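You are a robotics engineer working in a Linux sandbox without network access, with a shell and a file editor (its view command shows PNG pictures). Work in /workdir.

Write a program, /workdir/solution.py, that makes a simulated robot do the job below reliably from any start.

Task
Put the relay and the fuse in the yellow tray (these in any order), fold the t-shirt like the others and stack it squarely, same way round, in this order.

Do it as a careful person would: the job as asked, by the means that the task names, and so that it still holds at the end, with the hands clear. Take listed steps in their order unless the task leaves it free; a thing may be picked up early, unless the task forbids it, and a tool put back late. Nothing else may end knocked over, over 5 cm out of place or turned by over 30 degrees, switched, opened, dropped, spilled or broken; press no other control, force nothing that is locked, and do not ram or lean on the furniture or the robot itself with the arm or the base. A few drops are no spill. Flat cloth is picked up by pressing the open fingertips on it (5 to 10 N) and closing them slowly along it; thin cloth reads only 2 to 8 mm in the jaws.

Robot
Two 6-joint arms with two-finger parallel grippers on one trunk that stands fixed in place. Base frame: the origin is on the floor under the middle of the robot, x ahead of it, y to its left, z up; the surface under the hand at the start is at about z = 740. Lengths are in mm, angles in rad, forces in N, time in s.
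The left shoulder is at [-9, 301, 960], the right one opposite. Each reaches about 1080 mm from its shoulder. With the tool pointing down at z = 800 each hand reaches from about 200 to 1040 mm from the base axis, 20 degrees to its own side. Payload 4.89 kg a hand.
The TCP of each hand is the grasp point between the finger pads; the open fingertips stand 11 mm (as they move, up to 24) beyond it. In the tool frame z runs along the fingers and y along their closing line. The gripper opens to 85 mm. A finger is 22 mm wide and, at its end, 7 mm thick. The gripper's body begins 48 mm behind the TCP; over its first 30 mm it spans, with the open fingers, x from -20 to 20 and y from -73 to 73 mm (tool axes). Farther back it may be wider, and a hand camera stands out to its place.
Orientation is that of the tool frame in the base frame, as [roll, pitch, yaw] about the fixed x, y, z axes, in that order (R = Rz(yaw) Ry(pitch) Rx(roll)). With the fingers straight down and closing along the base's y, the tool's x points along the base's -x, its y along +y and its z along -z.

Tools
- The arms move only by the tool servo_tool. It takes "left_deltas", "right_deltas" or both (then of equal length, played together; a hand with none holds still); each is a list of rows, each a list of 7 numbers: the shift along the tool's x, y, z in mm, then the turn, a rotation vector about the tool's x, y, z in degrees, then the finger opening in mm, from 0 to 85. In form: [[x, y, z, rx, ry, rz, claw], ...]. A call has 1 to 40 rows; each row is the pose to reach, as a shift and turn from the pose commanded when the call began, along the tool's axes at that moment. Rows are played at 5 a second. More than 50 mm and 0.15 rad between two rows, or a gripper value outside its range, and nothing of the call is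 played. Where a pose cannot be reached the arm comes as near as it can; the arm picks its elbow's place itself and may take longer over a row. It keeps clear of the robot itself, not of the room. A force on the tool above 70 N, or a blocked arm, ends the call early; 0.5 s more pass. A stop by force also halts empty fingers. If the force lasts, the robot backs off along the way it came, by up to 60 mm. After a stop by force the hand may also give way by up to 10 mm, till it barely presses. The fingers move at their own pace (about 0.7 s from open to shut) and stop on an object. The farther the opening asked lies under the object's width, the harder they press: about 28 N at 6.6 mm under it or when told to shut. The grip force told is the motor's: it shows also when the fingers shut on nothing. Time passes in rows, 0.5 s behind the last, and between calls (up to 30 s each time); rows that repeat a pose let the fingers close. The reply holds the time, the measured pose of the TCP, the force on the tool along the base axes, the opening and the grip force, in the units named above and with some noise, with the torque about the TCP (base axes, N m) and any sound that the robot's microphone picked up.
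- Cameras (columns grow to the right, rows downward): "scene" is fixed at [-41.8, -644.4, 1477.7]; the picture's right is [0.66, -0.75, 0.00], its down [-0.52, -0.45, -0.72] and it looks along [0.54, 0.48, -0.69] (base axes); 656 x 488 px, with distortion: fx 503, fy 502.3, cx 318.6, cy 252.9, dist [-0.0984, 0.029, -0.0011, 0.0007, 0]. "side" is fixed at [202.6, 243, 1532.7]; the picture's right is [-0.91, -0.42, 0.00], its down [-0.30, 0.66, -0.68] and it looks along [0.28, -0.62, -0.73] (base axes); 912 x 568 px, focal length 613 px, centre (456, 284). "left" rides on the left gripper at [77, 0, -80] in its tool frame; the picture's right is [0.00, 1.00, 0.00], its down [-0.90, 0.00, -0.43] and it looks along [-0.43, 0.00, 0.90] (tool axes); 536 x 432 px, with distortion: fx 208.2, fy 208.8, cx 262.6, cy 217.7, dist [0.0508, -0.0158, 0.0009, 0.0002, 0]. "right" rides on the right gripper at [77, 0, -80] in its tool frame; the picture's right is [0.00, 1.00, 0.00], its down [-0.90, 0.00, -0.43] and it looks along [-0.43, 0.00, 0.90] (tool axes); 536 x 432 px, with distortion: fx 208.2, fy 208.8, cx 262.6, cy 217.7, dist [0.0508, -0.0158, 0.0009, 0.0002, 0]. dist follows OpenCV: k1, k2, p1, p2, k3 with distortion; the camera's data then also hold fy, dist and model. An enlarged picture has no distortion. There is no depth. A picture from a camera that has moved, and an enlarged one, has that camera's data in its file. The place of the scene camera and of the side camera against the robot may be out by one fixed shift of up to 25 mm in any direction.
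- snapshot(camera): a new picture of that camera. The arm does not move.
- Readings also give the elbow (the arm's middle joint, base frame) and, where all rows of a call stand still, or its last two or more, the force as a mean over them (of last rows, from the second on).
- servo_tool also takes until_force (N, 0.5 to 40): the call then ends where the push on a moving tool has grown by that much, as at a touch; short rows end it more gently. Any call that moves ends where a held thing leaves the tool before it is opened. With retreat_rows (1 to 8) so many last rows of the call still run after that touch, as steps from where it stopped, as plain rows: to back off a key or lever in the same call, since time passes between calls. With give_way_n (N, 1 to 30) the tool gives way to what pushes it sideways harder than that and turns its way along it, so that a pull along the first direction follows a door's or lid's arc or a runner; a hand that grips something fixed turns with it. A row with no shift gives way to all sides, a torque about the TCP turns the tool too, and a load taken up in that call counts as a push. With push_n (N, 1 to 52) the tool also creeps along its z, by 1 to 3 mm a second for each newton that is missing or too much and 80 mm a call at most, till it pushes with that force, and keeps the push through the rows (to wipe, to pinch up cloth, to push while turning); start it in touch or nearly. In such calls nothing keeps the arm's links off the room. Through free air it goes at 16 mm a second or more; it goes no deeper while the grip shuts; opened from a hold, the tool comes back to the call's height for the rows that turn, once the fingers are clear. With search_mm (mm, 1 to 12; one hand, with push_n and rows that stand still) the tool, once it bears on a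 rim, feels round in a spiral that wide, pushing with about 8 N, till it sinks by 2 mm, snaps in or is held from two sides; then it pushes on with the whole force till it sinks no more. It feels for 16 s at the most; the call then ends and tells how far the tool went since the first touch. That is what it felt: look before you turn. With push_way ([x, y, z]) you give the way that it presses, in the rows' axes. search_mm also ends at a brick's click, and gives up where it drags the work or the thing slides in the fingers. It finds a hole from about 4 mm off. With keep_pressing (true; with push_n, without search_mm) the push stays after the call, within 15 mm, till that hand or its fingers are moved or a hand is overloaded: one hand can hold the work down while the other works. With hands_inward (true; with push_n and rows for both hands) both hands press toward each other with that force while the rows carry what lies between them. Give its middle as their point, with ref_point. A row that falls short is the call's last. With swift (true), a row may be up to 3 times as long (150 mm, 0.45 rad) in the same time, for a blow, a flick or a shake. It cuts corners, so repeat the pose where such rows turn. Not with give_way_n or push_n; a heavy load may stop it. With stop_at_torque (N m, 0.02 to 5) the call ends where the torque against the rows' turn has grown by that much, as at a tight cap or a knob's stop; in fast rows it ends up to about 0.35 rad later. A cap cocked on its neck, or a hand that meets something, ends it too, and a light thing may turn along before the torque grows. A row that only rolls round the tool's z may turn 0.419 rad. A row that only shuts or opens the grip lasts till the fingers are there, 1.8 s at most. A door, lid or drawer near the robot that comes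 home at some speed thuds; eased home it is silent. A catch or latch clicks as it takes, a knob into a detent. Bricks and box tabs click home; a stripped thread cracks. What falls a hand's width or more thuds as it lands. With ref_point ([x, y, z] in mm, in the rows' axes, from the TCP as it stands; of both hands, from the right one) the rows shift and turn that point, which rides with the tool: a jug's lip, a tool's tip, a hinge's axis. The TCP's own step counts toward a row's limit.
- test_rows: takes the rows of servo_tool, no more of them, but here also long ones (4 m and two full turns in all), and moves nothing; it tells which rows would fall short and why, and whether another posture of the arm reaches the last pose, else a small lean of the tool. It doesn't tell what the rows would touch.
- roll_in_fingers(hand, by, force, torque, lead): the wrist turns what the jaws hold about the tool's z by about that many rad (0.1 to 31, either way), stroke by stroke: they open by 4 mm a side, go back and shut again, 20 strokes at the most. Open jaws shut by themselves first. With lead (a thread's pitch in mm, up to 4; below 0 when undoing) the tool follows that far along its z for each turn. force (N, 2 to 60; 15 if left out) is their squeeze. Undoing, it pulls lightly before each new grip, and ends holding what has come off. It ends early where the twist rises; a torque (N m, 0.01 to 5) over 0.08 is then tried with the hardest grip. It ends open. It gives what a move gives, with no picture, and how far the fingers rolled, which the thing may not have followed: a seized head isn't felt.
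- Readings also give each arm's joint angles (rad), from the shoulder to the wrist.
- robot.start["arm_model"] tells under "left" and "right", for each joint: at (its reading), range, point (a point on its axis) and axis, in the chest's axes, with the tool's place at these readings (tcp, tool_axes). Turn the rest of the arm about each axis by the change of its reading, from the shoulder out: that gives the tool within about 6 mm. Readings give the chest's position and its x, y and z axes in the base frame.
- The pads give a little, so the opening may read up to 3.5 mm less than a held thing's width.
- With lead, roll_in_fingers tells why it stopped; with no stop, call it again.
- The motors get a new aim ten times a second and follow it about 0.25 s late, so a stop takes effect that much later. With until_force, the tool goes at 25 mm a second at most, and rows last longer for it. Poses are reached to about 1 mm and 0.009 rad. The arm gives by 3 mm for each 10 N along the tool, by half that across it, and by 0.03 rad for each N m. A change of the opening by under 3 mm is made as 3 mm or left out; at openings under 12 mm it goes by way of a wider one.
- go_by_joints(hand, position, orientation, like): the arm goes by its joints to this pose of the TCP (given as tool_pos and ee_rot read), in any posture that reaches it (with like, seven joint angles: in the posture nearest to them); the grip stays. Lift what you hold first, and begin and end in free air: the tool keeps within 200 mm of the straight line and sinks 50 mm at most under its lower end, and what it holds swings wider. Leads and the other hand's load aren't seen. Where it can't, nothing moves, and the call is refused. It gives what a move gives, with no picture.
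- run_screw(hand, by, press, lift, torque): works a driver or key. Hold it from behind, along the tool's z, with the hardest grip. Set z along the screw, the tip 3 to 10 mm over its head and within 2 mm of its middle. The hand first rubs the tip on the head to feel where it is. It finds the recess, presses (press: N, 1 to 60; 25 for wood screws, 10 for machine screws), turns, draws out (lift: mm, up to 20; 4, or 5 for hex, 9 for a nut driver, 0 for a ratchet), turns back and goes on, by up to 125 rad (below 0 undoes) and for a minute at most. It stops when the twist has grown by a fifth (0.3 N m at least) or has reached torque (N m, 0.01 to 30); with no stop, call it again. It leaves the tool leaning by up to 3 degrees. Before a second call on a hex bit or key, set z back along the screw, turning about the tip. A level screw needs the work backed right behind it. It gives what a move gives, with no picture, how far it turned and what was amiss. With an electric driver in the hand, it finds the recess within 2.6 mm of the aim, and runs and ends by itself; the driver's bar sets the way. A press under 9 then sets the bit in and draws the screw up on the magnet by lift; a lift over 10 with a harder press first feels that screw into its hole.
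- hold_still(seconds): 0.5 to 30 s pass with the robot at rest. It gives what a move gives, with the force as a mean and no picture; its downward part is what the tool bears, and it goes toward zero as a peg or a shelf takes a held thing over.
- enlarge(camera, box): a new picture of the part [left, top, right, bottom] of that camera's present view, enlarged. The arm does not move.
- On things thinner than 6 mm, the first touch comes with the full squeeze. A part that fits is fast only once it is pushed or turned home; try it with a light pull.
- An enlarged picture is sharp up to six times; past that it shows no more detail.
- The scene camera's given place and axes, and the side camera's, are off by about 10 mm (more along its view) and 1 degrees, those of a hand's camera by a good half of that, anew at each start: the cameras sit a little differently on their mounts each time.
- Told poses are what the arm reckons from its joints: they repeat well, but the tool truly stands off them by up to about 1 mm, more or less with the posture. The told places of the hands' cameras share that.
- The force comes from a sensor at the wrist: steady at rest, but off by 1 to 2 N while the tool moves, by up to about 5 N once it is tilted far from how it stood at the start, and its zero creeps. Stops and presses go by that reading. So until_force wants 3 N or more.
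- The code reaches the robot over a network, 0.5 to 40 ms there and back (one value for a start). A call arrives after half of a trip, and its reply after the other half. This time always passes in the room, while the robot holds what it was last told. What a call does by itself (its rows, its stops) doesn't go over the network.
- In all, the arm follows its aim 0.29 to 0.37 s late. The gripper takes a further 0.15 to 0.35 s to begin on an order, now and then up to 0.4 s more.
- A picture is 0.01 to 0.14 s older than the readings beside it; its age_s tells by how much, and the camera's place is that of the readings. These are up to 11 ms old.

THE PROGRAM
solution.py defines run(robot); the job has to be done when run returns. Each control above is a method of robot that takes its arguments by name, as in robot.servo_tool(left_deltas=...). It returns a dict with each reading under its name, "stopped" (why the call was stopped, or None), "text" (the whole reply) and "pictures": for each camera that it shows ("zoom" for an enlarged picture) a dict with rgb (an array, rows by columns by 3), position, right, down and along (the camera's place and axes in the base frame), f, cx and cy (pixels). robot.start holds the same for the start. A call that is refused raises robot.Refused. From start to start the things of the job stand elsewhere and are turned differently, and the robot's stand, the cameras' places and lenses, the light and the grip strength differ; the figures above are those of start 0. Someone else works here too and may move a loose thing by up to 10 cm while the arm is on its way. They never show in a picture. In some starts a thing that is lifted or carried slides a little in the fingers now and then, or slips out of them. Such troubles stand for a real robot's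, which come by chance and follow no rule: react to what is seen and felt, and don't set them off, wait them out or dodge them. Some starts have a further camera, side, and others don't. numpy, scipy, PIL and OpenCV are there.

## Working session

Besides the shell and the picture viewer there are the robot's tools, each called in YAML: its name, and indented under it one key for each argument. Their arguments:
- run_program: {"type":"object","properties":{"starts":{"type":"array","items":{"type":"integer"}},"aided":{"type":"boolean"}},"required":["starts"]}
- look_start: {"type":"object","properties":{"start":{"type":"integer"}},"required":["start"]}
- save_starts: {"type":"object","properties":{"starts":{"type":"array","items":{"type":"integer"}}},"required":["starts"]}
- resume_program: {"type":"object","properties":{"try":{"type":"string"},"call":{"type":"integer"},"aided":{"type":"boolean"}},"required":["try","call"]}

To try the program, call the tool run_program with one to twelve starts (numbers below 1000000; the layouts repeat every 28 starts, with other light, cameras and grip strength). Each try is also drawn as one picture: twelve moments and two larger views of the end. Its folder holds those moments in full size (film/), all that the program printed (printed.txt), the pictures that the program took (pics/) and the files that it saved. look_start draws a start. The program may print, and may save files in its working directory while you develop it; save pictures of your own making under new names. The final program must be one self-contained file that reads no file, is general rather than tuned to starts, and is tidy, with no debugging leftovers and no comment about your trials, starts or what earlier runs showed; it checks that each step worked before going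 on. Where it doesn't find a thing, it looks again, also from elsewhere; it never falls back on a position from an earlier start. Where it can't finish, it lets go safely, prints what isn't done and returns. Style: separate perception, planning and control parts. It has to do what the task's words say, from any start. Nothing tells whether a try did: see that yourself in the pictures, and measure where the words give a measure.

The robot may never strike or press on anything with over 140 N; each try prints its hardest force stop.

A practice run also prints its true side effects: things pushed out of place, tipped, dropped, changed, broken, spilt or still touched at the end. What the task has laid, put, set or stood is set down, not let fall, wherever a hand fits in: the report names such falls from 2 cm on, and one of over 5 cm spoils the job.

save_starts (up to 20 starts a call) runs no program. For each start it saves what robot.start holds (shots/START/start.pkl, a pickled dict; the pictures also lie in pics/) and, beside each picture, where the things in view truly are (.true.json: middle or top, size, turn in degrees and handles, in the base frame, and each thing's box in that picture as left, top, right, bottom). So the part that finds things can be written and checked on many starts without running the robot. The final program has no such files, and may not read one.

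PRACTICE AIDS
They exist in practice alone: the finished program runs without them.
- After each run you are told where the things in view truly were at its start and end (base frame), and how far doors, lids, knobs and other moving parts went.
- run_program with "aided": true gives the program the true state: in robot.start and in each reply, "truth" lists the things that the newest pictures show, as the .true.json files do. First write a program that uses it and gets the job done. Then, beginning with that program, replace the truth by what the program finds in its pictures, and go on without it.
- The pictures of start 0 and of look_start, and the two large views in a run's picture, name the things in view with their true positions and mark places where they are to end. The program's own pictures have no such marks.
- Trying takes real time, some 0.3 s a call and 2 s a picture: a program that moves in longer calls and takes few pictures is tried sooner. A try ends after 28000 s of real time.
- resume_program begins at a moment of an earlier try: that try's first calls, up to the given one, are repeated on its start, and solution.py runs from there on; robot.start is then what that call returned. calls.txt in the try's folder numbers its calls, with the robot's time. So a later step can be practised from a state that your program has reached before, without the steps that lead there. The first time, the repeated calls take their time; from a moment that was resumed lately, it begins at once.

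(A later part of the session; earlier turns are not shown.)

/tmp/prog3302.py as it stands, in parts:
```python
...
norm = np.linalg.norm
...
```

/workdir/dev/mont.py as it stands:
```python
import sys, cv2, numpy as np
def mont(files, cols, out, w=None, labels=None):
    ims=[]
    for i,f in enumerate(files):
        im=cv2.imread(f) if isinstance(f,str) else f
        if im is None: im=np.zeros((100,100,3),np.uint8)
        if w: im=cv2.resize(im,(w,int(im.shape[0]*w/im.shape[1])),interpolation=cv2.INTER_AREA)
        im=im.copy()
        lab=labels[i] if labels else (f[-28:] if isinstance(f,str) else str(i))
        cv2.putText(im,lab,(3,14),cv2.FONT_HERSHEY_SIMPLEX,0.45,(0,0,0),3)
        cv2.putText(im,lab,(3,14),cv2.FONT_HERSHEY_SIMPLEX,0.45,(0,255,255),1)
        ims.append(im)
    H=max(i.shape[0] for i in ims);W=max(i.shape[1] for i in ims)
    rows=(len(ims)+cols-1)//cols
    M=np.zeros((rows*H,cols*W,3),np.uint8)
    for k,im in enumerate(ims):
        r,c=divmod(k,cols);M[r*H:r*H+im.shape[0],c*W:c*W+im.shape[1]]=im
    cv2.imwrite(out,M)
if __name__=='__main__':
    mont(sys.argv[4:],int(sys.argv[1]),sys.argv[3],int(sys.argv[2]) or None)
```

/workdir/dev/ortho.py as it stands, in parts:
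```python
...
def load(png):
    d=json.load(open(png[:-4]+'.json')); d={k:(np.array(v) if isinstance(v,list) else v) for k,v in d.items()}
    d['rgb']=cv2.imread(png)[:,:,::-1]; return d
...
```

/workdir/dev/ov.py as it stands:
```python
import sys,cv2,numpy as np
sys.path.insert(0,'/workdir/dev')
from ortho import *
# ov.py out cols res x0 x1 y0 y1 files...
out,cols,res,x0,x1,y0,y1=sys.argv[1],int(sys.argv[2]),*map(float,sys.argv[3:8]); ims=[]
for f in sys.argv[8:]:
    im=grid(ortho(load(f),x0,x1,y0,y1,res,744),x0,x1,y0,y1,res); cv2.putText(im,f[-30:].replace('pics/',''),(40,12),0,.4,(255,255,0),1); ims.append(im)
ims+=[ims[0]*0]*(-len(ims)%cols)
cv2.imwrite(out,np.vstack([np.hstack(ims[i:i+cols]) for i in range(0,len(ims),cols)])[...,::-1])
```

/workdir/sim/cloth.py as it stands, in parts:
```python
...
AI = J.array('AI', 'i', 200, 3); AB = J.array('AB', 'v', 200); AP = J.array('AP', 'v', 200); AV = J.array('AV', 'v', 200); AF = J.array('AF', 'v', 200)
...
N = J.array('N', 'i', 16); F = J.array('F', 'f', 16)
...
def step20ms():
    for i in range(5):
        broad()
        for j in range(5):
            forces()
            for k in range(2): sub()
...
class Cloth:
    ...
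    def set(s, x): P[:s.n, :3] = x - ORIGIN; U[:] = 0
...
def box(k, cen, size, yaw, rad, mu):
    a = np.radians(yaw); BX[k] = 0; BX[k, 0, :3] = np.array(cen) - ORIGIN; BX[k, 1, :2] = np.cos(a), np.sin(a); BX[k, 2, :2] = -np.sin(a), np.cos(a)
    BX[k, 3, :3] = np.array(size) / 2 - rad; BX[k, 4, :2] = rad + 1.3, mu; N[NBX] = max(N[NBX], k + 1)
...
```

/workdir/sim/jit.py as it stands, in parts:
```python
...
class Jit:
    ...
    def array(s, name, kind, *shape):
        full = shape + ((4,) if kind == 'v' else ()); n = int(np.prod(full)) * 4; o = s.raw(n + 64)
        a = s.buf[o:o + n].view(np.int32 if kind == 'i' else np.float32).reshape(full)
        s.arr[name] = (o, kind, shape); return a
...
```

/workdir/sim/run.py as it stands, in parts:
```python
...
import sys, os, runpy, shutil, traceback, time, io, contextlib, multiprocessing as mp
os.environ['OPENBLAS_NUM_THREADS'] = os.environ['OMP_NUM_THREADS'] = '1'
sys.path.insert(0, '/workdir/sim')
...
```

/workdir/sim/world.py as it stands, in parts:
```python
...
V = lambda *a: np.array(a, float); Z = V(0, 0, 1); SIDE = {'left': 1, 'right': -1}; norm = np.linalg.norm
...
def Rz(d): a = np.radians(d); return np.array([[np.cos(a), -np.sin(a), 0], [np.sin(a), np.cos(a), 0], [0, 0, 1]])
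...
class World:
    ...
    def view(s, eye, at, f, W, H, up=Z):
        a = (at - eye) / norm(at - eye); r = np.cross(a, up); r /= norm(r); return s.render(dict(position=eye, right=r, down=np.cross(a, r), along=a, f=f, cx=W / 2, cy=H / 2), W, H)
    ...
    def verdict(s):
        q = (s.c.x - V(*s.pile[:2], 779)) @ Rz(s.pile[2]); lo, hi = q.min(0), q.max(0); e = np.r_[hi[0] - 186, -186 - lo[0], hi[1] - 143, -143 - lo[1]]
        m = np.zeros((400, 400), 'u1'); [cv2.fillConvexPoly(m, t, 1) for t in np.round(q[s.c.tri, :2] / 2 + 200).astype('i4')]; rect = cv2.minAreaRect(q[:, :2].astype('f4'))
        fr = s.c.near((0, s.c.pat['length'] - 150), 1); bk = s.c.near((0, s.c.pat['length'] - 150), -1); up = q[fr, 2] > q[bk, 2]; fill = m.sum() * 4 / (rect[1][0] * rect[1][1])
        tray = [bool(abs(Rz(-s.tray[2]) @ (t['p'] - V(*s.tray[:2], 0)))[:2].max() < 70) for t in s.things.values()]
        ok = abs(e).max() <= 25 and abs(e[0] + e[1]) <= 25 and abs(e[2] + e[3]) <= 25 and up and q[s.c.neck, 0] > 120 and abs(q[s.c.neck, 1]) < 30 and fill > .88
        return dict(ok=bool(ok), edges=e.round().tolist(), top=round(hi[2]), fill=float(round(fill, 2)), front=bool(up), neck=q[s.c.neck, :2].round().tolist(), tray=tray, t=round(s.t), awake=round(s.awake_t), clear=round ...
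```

View /workdir/view/a.jpg

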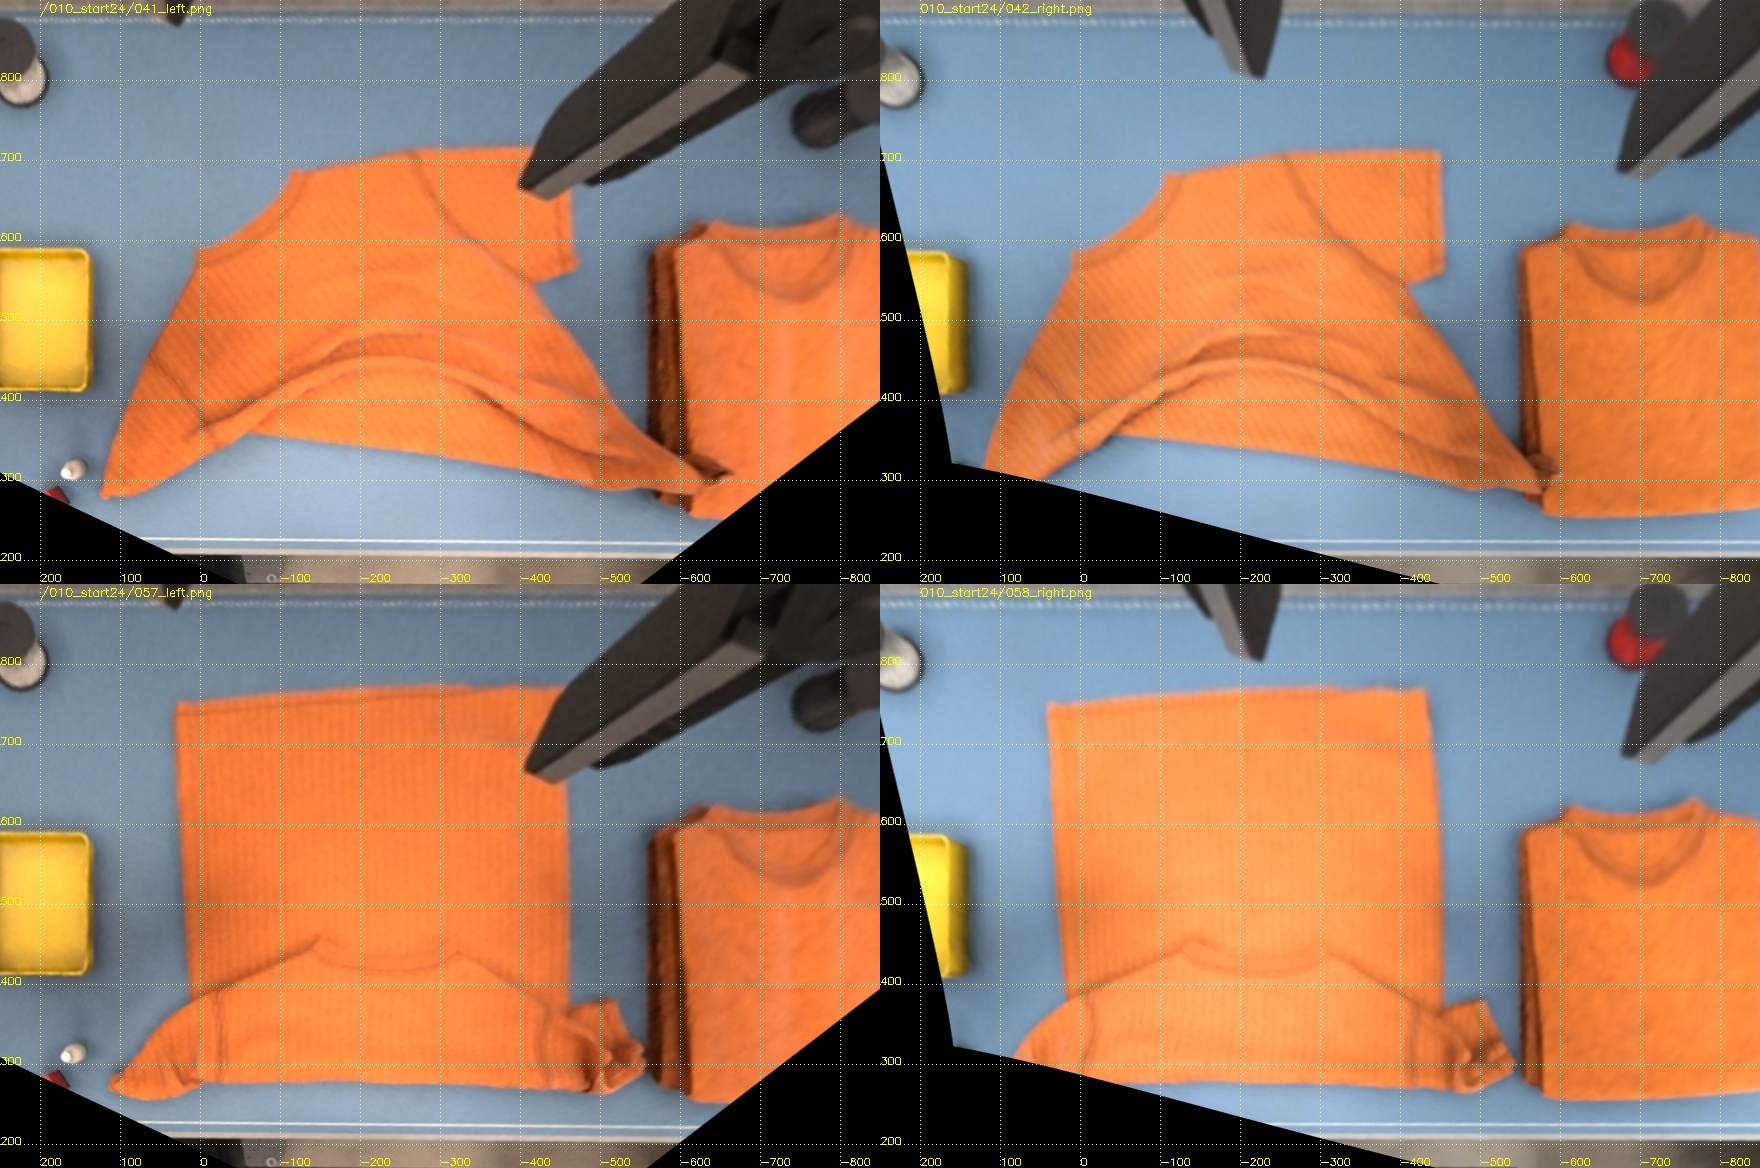

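```bash
cd /workdir; ls runs/004_start0/pics/ | grep png | tr '\n' ' '; cat dev/e2.py; python3 - <<'E'
import json,glob,pickle
for k in range(28):
    th={}
    for f in glob.glob(f'shots/{k}/pics/*.true.json'):
        for t in json.load(open(f))['things']: th.setdefault(t['name'],{}).update(t)
    st=pickle.load(open(f'shots/{k}/start.pkl','rb'))
    g=lambda n:[round(x) for x in (th[n].get('centre') or th[n].get('top'))[:2]] if n in th else None
    print(k,'tray',g('yellow tray'),th.get('yellow tray',{}).get('yaw'),'relay',g('relay'),'fuse',g('fuse'),'shirt',g('orange t-shirt'),'pile',g('folded orange t-shirt'),'L',[round(x) for x in st['left_tool_pos']],'R',[round(x) for x in st['right_tool_pos']],'side' in st['pictures'])
print(th['relay'],th['fuse'],th['yellow tray'])
E
```

```text
000_left.png 000_right.png 000_scene.png 000_side.png 002_left.png 003_right.png 004_zoom.png 005_zoom.png 007_left.png 008_right.png def run(robot):
    import os
    print('T0', time.time(), os.cpu_count())
    b = Bot(robot)
    t = b.shirt(); c = np.array(t['centre'])
    x = min(c[0] - 130, 600)
    o = b.move(right=(V(x, c[1] - 250, 1250), Ry(-10) @ down(0)), left=(V(x, max(c[1] + 300, 0), 1250), Ry(-10) @ down(0)))
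    b.say('look'); b.snap('left'); b.snap('right')
    z = robot.enlarge(camera='right', box=[134, 60, 402, 276])['pictures']['zoom']
    print({k: (v.shape if k == 'rgb' else v) for k, v in z.items()}); b.say('zoom')
    z = robot.enlarge(camera='right', box=[200, 100, 400, 160])['pictures']['zoom']
    print({k: (v.shape if k == 'rgb' else v) for k, v in z.items()}); b.say('zoom')
    b.grip({'left': 0, 'right': 0}); b.snap('left'); b.snap('right')
    b.say('shut')
    print('T1', time.time())
0 tray [540, -45] -90.0 relay [383, -77] fuse [370, -205] shirt [533, -529] pile None L [560, -25, 1050] R [502, -565, 1117] True
1 tray [540, -45] -90.0 relay [390, -70] fuse [502, -245] shirt [562, -547] pile [490, -885] L [383, -62, 1113] R [480, -558, 1068] True
2 tray [790, 205] -90.0 relay [602, 146] fuse [657, -46] shirt [885, -199] pile None L [638, 226, 1049] R [556, -229, 1064] True
3 tray [890, 255] -90.0 relay [652, 81] fuse [642, 184] shirt [956, -98] pile None L [506, 244, 1079] R [567, -197, 1069] True
4 tray [481, 185] 95.0 relay [396, 43] fuse [353, -103] shirt [611, -171] pile None L [546, 124, 1056] R [604, -276, 1097] True
5 tray [416, 224] 46.0 relay [418, 399] fuse [263, 252] shirt [618, -68] pile None L [546, 517, 1119] R [551, -104, 1058] True
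6 tray [490, 205] -90.0 relay [239, 64] fuse [478, 36] shirt [570, -234] pile None L [530, 181, 1099] R [519, -213, 1116] True
7 tray [690, 205] -90.0 relay [476, 233] fuse [518, -92] shirt [754, -235] pile [684, -633] L [591, 174, 1121] R [672, -291, 1043] True
8 tray [550, 429] 88.0 relay [580, 264] fuse [433, 370] shirt [746, 93] pile None L [514, 581, 1062] R [474, 24, 1105] True
9 tray [745, 166] 6.0 relay [662, -80] fuse [596, 100] shirt [826, -227] pile None L [597, 214, 1060] R [630, -242, 1038] True
10 tray [690, -195] -90.0 relay [434, -175] fuse [575, -114] shirt [752, -612] pile None L [472, -50, 1111] R [432, -557, 1077] True
11 tray [790, -195] -90.0 relay [727, -333] fuse [557, -388] shirt [860, -689] pile None L [469, -73, 1048] R [499, -524, 1020] True
12 tray [790, 255] -90.0 relay [581, 163] fuse [651, 127] shirt [878, -174] pile [754, -543] L [648, 323, 1036] R [638, -259, 1074] True
13 tray [607, 403] -173.0 relay [636, 82] fuse [776, 85] shirt [840, -154] pile None L [565, 285, 1021] R [539, -152, 1068] True
14 tray [556, 292] -61.0 relay [697, 131] fuse [632, -24] shirt [833, -137] pile [676, -558] L [680, 237, 1048] R [616, -215, 1035] True
15 tray [490, 105] -90.0 relay [281, 80] fuse [427, -60] shirt [493, -345] pile None L [635, 132, 1042] R [614, -402, 1076] True
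16 tray [690, 205] -90.0 relay [523, 38] fuse [539, 212] shirt [716, -181] pile [644, -676] L [715, 296, 1018] R [625, -314, 1036] True
17 tray [740, 255] -90.0 relay [505, 166] fuse [623, 175] shirt [727, -170] pile None L [601, 253, 1121] R [664, -253, 1064] True
18 tray [590, 205] -90.0 relay [377, 116] fuse [448, 91] shirt [687, -250] pile None L [626, 283, 1099] R [539, -269, 1059] True
19 tray [690, 305] -90.0 relay [563, 332] fuse [677, 178] shirt [779, -174] pile None L [633, 495, 1062] R [548, -119, 1101] True
20 tray [490, 205] -90.0 relay [368, 305] fuse [331, 95] shirt [530, -185] pile None L [600, 312, 1086] R [535, -168, 1107] True
21 tray [790, 205] -90.0 relay [732, 38] fuse [668, 19] shirt [849, -161] pile None L [510, 232, 1084] R [537, -294, 1030] True
22 tray [540, 255] -90.0 relay [290, 170] fuse [391, 82] shirt [590, -113] pile None L [635, 249, 1089] R [545, -132, 1115] True
23 tray [690, 205] -90.0 relay [523, 120] fuse [532, 270] shirt [697, -220] pile None L [506, 242, 1020] R [621, -192, 1054] True
24 tray [490, 205] -90.0 relay [269, 185] fuse [319, 136] shirt [588, -281] pile None L [652, 241, 1045] R [538, -156, 1125] True
25 tray [490, 105] -90.0 relay [273, 162] fuse [395, -23] shirt [517, -272] pile None L [590, 118, 1108] R [652, -378, 1045] True
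26 tray [490, 305] -90.0 relay [424, 200] fuse [280, 318] shirt [561, -129] pile None L [604, 406, 1083] R [554, -86, 1082] True
27 tray [580, 179] -5.0 relay [556, -41] fuse [702, -49] shirt [798, -227] pile None L [573, 194, 1035] R [629, -308, 1029] True
{'name': 'relay', 'centre': [556.0, -41.0, 758.0], 'size': [28.0, 22.0, 36.0], 'yaw': 178.0, 'tilt': 0, 'foot_top_z': [740.0, 776.0], 'box': [96, 144, 129, 167]} {'name': 'fuse', 'centre': [702.0, -49.0, 765.0], 'size': [22.0, 22.0, 50.0], 'yaw': -139.0, 'tilt': 0, 'foot_top_z': [740.0, 790.0], 'box': [118, 226, 143, 248]} {'name': 'yellow tray', 'top': [580.0, 179.0, 744.0], 'size': [130.0, 170.0, 30.0], 'yaw': -5.0, 'centre': [580.0, 179.0, 755.0], 'tilt': 0, 'foot_top_z': [740.0, 770.0], 'box': [198, 124, 312, 214]}
```

```bash
cd /workdir; python3 dev/mont.py 4 440 view/a.jpg $(for s in 0 3 5 8 10 13 ; do ls runs/004_start$s/pics/*_left.png | sed -n 2p;  ls runs/004_start$s/pics/*_right.png | sed -n 2p; done)
```

```text
(no output)
```

View /workdir/view/a.jpg

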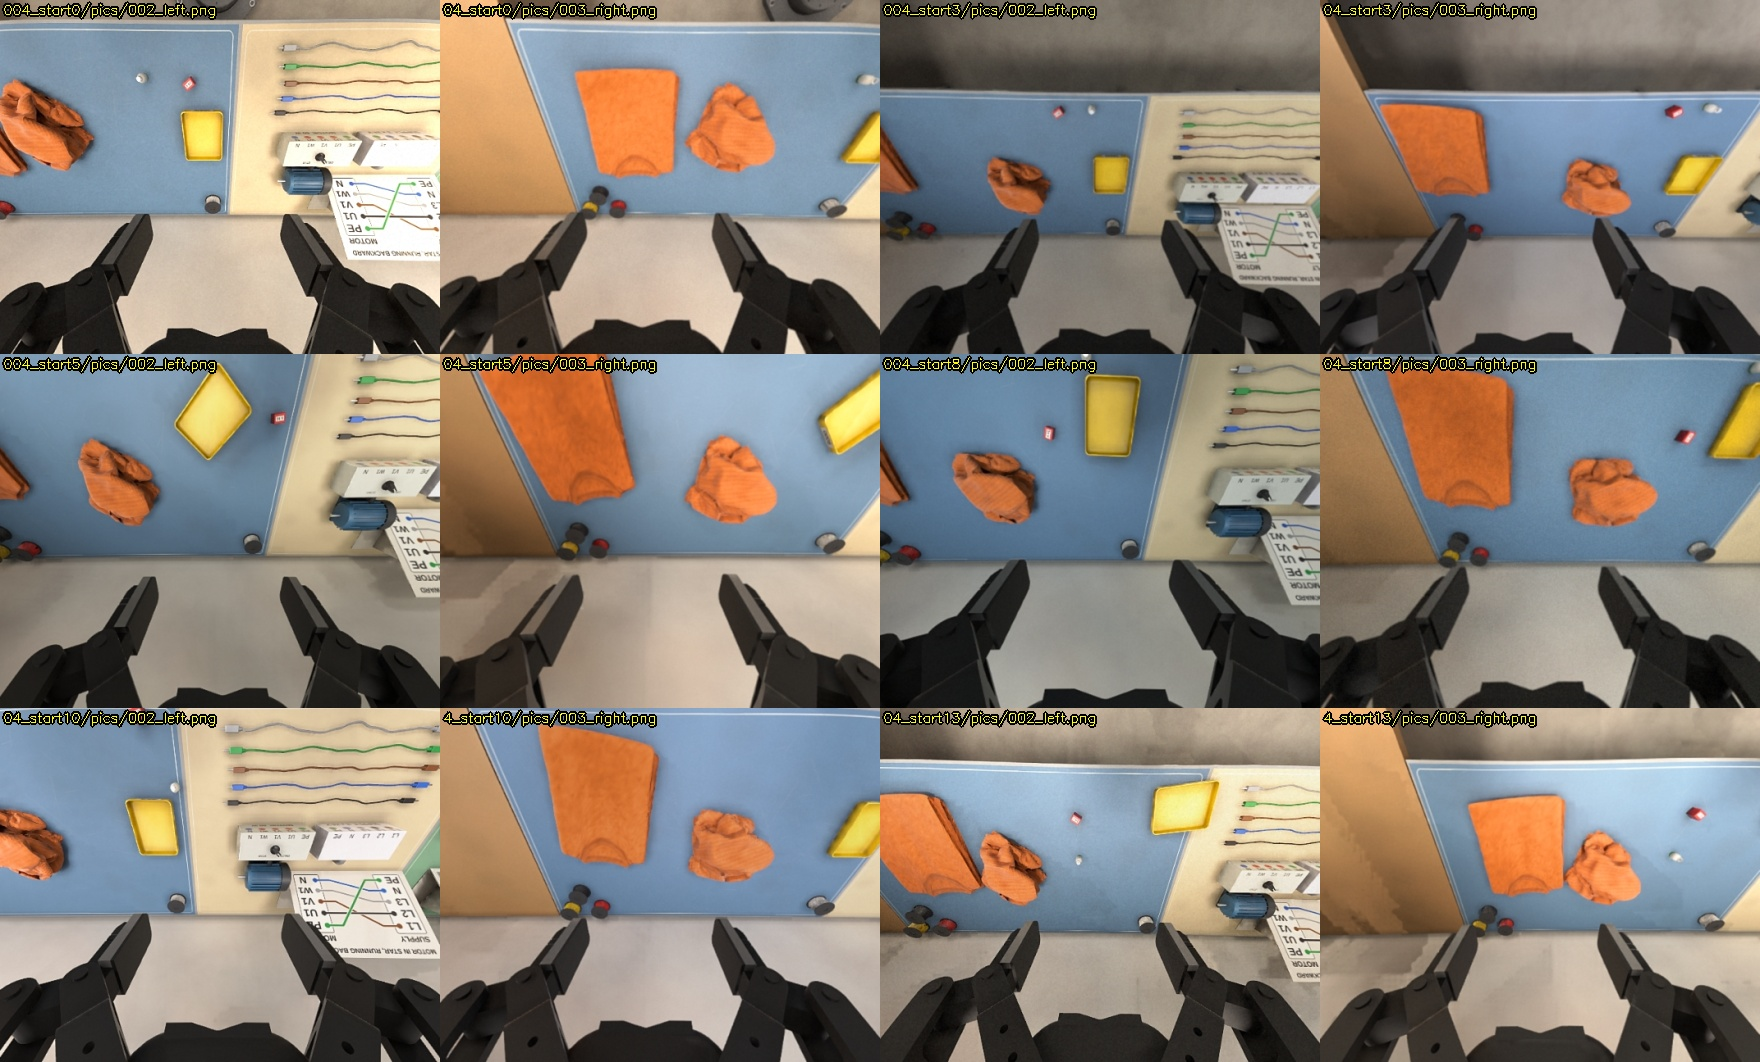

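```bash
cd /workdir; python3 dev/ov.py view/a.jpg 3 1.2 280 900 -950 -380 runs/010_start18/pics/{027_right,119_right,132_right}.png; python3 dev/mont.py 3 600 view/b.jpg runs/010_start24/pics/{015_left,024_side,027_right,035_side,051_side,067_side}.png runs/010_start18/pics/{126_left,128_side,134_side}.png
```

```text
(no output)
```

View /workdir/view/a.jpg

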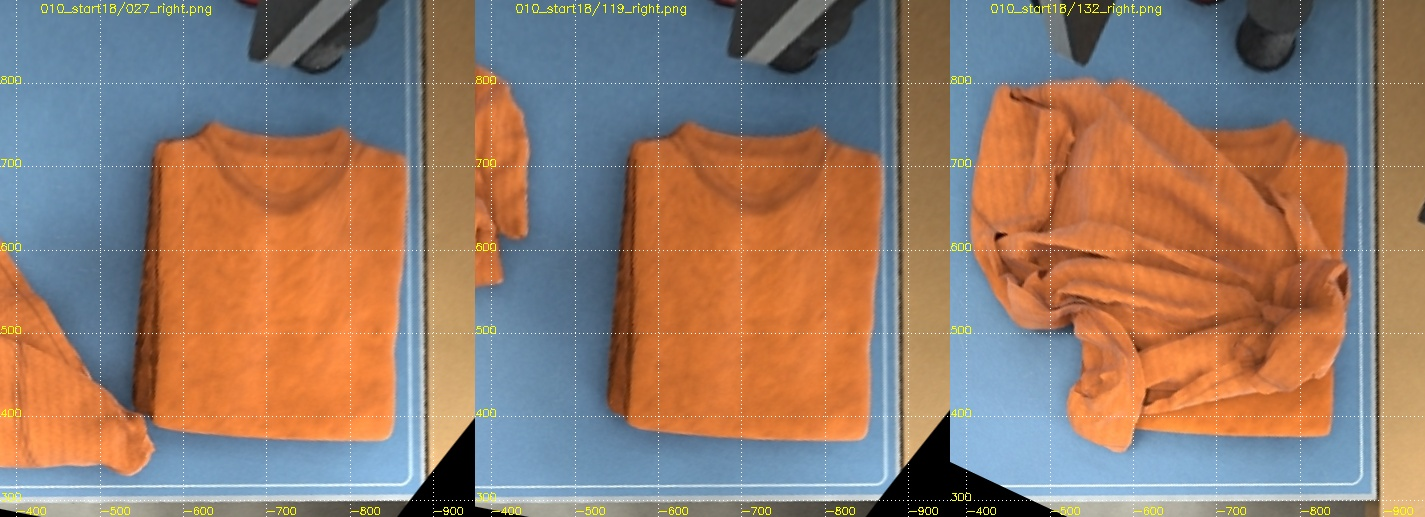

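View /workdir/view/b.jpg

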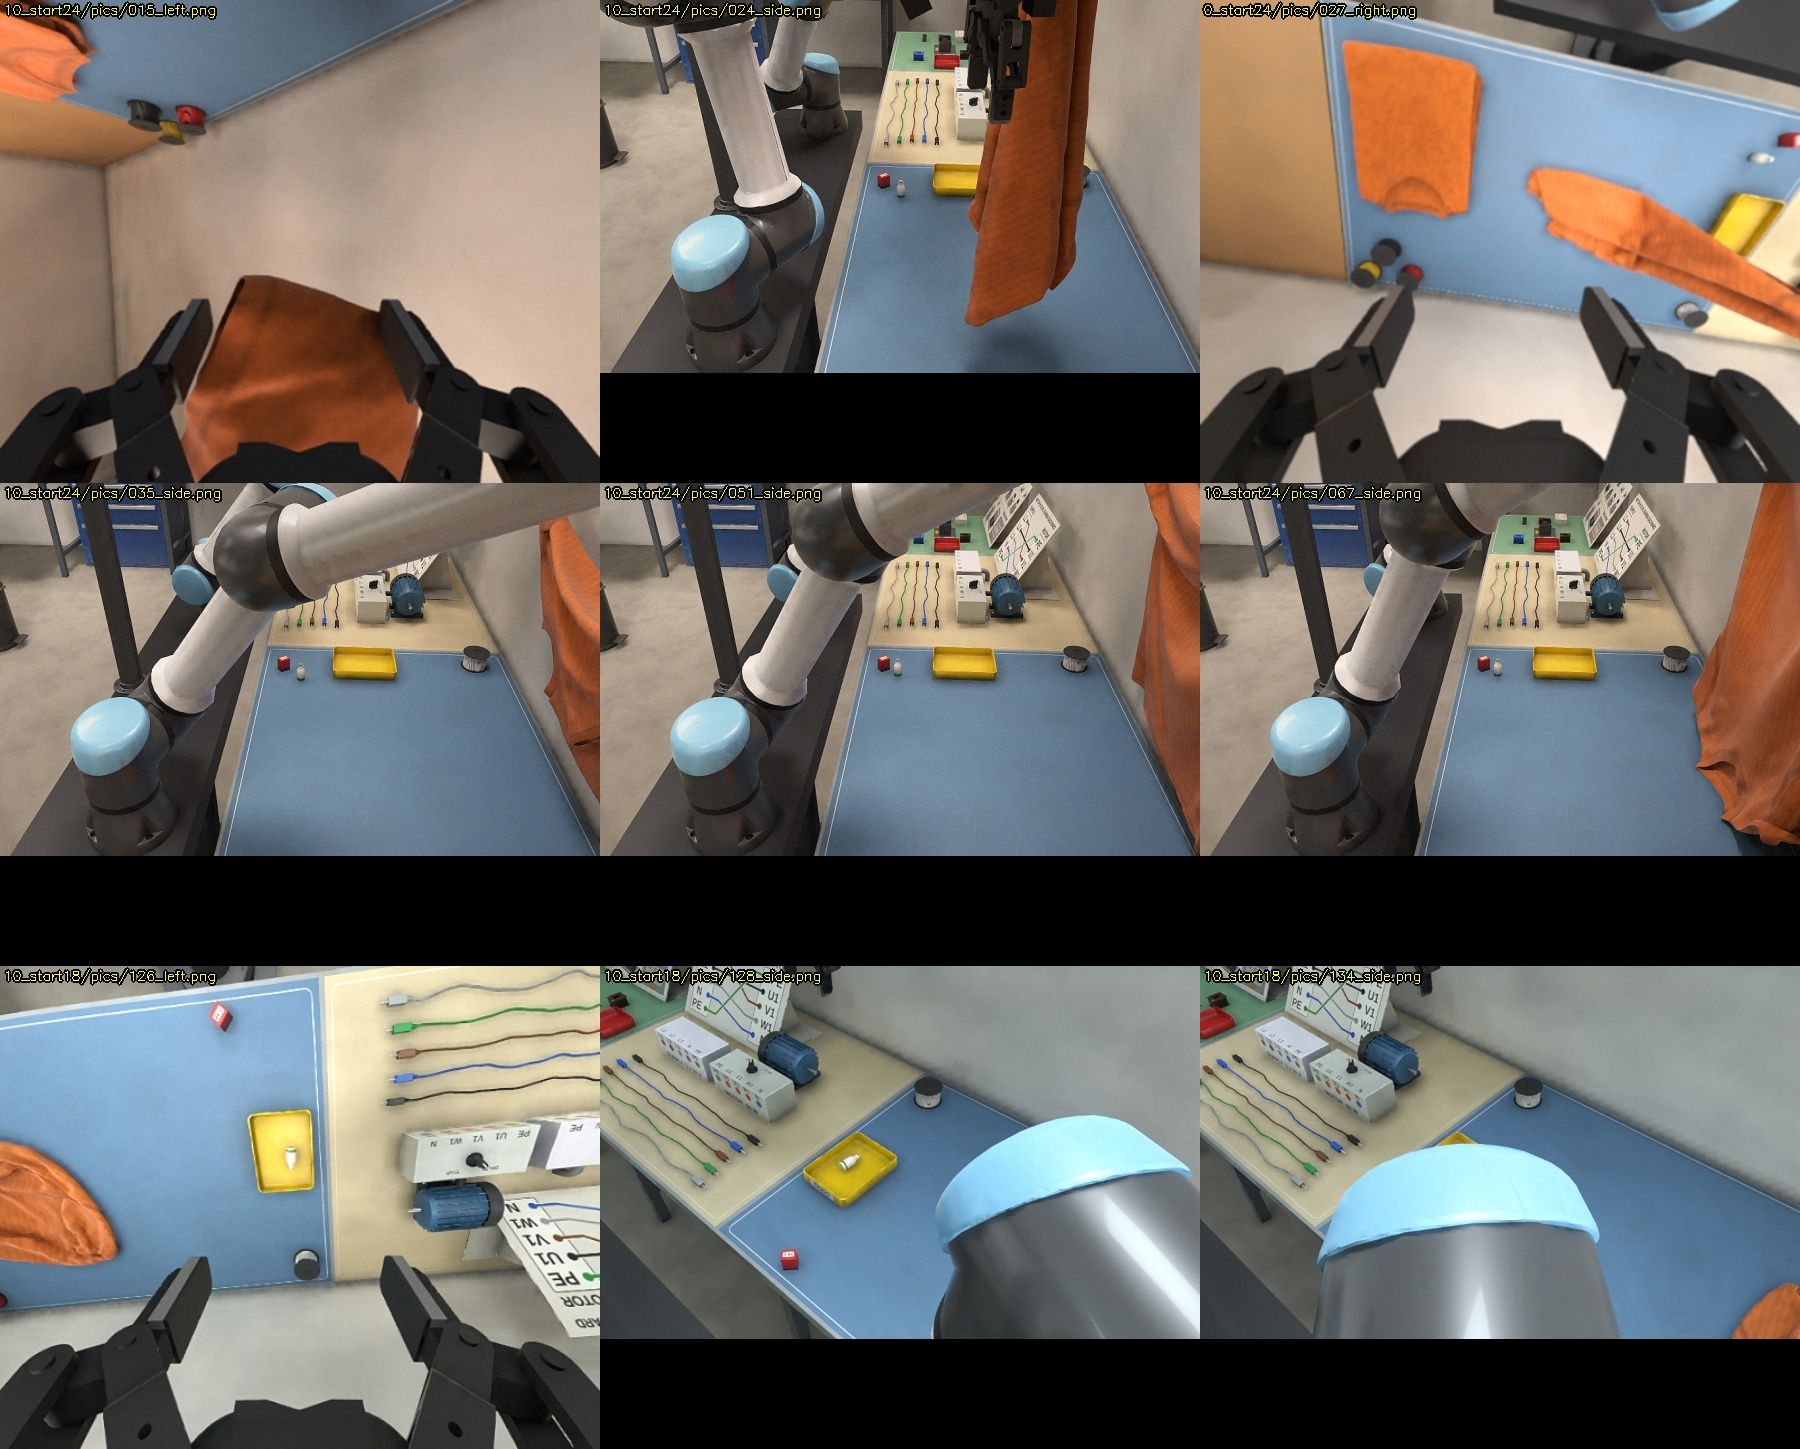

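```bash
cd /workdir/sim; sed -i "s/^PATTERN = .*/PATTERN = dict(w=238., length=660., shoulder=590., pit=380., tip=(371., 489.), low=(286., 363.), neck=85., drop=(85., 22.))/" cloth.py
cat > lab.py <<'E'
"""cloth-level experiments with ideal pinches"""
import os; os.environ['OPENBLAS_NUM_THREADS']='1'
import numpy as np, cv2, world, cloth as C, multiprocessing as mp
from world import V, Rz, norm, Z
cv2.setNumThreads(1)
class Lab(world.World):
    def __init__(s, **k):
        super().__init__(6, None, heap=-1, **k); s.pile=[450,-680,0]; C.box(1,(450,-680,729),(372,286,100),0,12,k.get('mu',.6)*1.2); s.held={}; s.fr=[]
        for h in s.h.values(): h.p=V(300,np.sign(h.p[1])*700,1300)
        for t in s.things.values(): t['p'][:2]=s.tray[:2]
    def grab(s,n,xy,r=17,top=None):
        x=s.c.x; d=norm(x[:,:2]-xy,axis=1); i=np.where(d<max(r,d.min()+6))[0]
        c=V(*xy,x[i,2].min()); s.held[n]=dict(i=i,off=x[i]-c,p=c,yaw=0)
    def drop(s,*ns):
        for n in ns or list(s.held): del s.held[n]
    def step(s,goal={}):
        k=0
        for n,h in s.held.items():
            p,yaw=goal.get(n,(h['p'],h['yaw'])); a=h['off']@Rz(h['yaw']).T+h['p']; b=h['off']@Rz(yaw).T+p
            for j,i in enumerate(h['i']): C.AI[k]=(i,(i+1)%s.c.n,(i+2)%s.c.n); C.AB[k,:3]=1,0,0; C.AP[k,:3]=a[j]-C.ORIGIN; C.AV[k,:3]=(b[j]-a[j])/.02; k+=1
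            h['p'],h['yaw']=p,yaw
        C.N[C.NA]=k; C.N[C.NS]=0; C.step20ms()
    def rest(s,t=.6):
        for _ in range(int(t/.02)): s.step()
    def go(s,speed=200,**ways):
        W={n:np.array([[*s.held[n]['p'],s.held[n]['yaw']]]+[[*w,s.held[n]['yaw']][:4] for w in ws],float) for n,ws in ways.items()}
        L=np.r_[0,np.cumsum(np.max([norm(np.diff(w[:,:3],axis=0),axis=1) for w in W.values()],0)+1e-3)]; m=int((L[-1]/speed+.4)/.02); t=(np.arange(m)+.5)*.02; pace=np.minimum(1,np.minimum(t,t[::-1])/.4)
        for u in np.cumsum(pace)/pace.sum()*L[-1]:
            g={n:np.array([np.interp(u,L,c) for c in w.T]) for n,w in W.items()}; s.step({n:(v[:3],v[3]) for n,v in g.items()})
    def shot(s,tag='',side=False):
        c=s.c.x.mean(0); c[2]=760
        im=s.view(c+V(-420,330,330),c+V(0,0,20),380,300,260) if side else s.view(c+V(-1,0,900),c,430,300,260,V(1,0,0))
        cv2.putText(im,tag,(3,12),0,.4,(0,0,0),1); s.fr.append(im)
    def packet(s,cen,yaw,up=True,half=140,chest=366):
        u,v=s.c.uv.T; z=-s.c.lay*1.4
        def fold(a,z,at,r):
            t=(a-at+r)/r; rr=r-z; th=np.clip(t,0,np.pi)
            return np.where(t<0,a,at-r+rr*np.sin(th)-np.maximum(t-np.pi,0)*r),np.where(t<0,z,r-rr*np.cos(th))
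        u1,z1=fold(u,z,half,4); u2,z2=fold(-u,z,half,7); u=np.where(u>0,u1,-u2); z=np.where(s.c.uv[:,0]>0,z1,z2)
        L=s.c.pat['length']; v,z=fold(L-v,z,chest,20); v=chest/2-v
        p=np.c_[v,u,z] if not up else np.c_[v,-u,43-z]
        s.c.set(p@Rz(yaw).T+V(*cen,745)); s.rest(1.2)
    def mat(s,u,v): return s.c.x[s.c.near((u,v))]
    def corner(s,dx,dy,yaw=0):
        x=s.c.x; return x[np.argmax(x[:,:2]@(Rz(yaw)@V(dx,dy,0))[:2]),:2]
def _one(a):
    f,k=a; s=Lab(**k); f(s); s.rest(); v=s.verdict(); s.shot(f.__name__); s.shot(str(v['edges']),True); return s.fr,f"{f.__name__} {k} {[(a,v[a]) for a in ('edges','top','fill','front','neck')]}"
def main(fs,ks,out='/workdir/view/a.jpg'):
    with mp.Pool(2,maxtasksperchild=1) as p: R=p.map(_one,[(f,k) for f in fs for k in ks],1)
    n=max(len(r[0]) for r in R); cv2.imwrite(out,np.vstack([np.hstack(r[0]+[r[0][0]*0]*(n-len(r[0]))) for r in R])[...,::-1]); [print(r[1]) for r in R]
E
cat > tr.py <<'E'
from lab import *
def T1(s):
    s.packet((450,-370),0); s.shot(); s.grab('r',V(440,-498)); s.go(r=[(440,-510,790),(440,-650,795)]); s.shot('',1); s.go(r=[(440,-810,790)]); s.shot('',1); s.drop()
def T2(s):
    s.packet((560,-300),-40); s.shot(); p=s.corner(-1,-1,-40); s.grab('r',p+V(15,5)); s.go(r=[(p[0],p[1]-40,790),(340,-620,800,10)]); s.shot('',1); s.go(r=[(330,-760,795,30),(277,-810,790,40)]); s.shot('',1); s.drop()
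def walk(s):
    s.packet((450,-370),0); s.shot()
    for k,(dx,y) in enumerate(((-1,-610),(1,-700),(-1,-810),(1,-810))):
        p=s.corner(dx*.5,-1)+V(-dx*18,12); s.grab('r',p); s.go(r=[(p[0],p[1]-15,800),(450+dx*160,y,795)]); s.drop(); s.rest(.3)
        if k<2: s.shot('',1)
def T4(s):
    s.packet((450,-330),180,False); s.shot(); s.grab('r',V(620,-330)); s.go(300,r=[(560,-330,950),(480,-400,1180),(640,-680,1190)]); s.rest(1); s.shot('',1); s.go(r=[(610,-680,1110),(450,-680,930)]); s.shot('',1); s.go(r=[(330,-680,830),(277,-680,795)]); s.drop()
def T3(s):
    s.packet((450,-370),0,False); s.shot(); s.grab('r',V(440,-240)); s.go(300,r=[(440,-290,900),(440,-480,1050)]); s.shot('',1); s.go(r=[(440,-640,1020),(440,-760,880)]); s.shot('',1); s.go(r=[(440,-810,795)]); s.drop()
main([T1,T2,walk,T4,T3],[dict(Lg=20,h=20.)])
E
time python3 tr.py
```

```text
T1 {'Lg': 20, 'h': 20.0} [('edges', [6.0, -13.0, -4.0, -7.0]), ('top', 75), ('fill', 0.71), ('front', True), ('neck', [122.0, 6.0])]
T2 {'Lg': 20, 'h': 20.0} [('edges', [-56.0, 94.0, 108.0, -16.0]), ('top', 41), ('fill', 0.91), ('front', True), ('neck', [83.0, 138.0])]
walk {'Lg': 20, 'h': 20.0} [('edges', [-9.0, 86.0, 109.0, 0.0]), ('top', 46), ('fill', 0.71), ('front', True), ('neck', [145.0, 31.0])]
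T4 {'Lg': 20, 'h': 20.0} [('edges', [-36.0, 3.0, -6.0, -10.0]), ('top', 112), ('fill', 0.77), ('front', True), ('neck', [110.0, -15.0])]
T3 {'Lg': 20, 'h': 20.0} [('edges', [22.0, -47.0, 43.0, 36.0]), ('top', 72), ('fill', 0.78), ('front', True), ('neck', [178.0, -41.0])]
real	0m17.451s
user	0m29.187s
sys	0m0.234s
```

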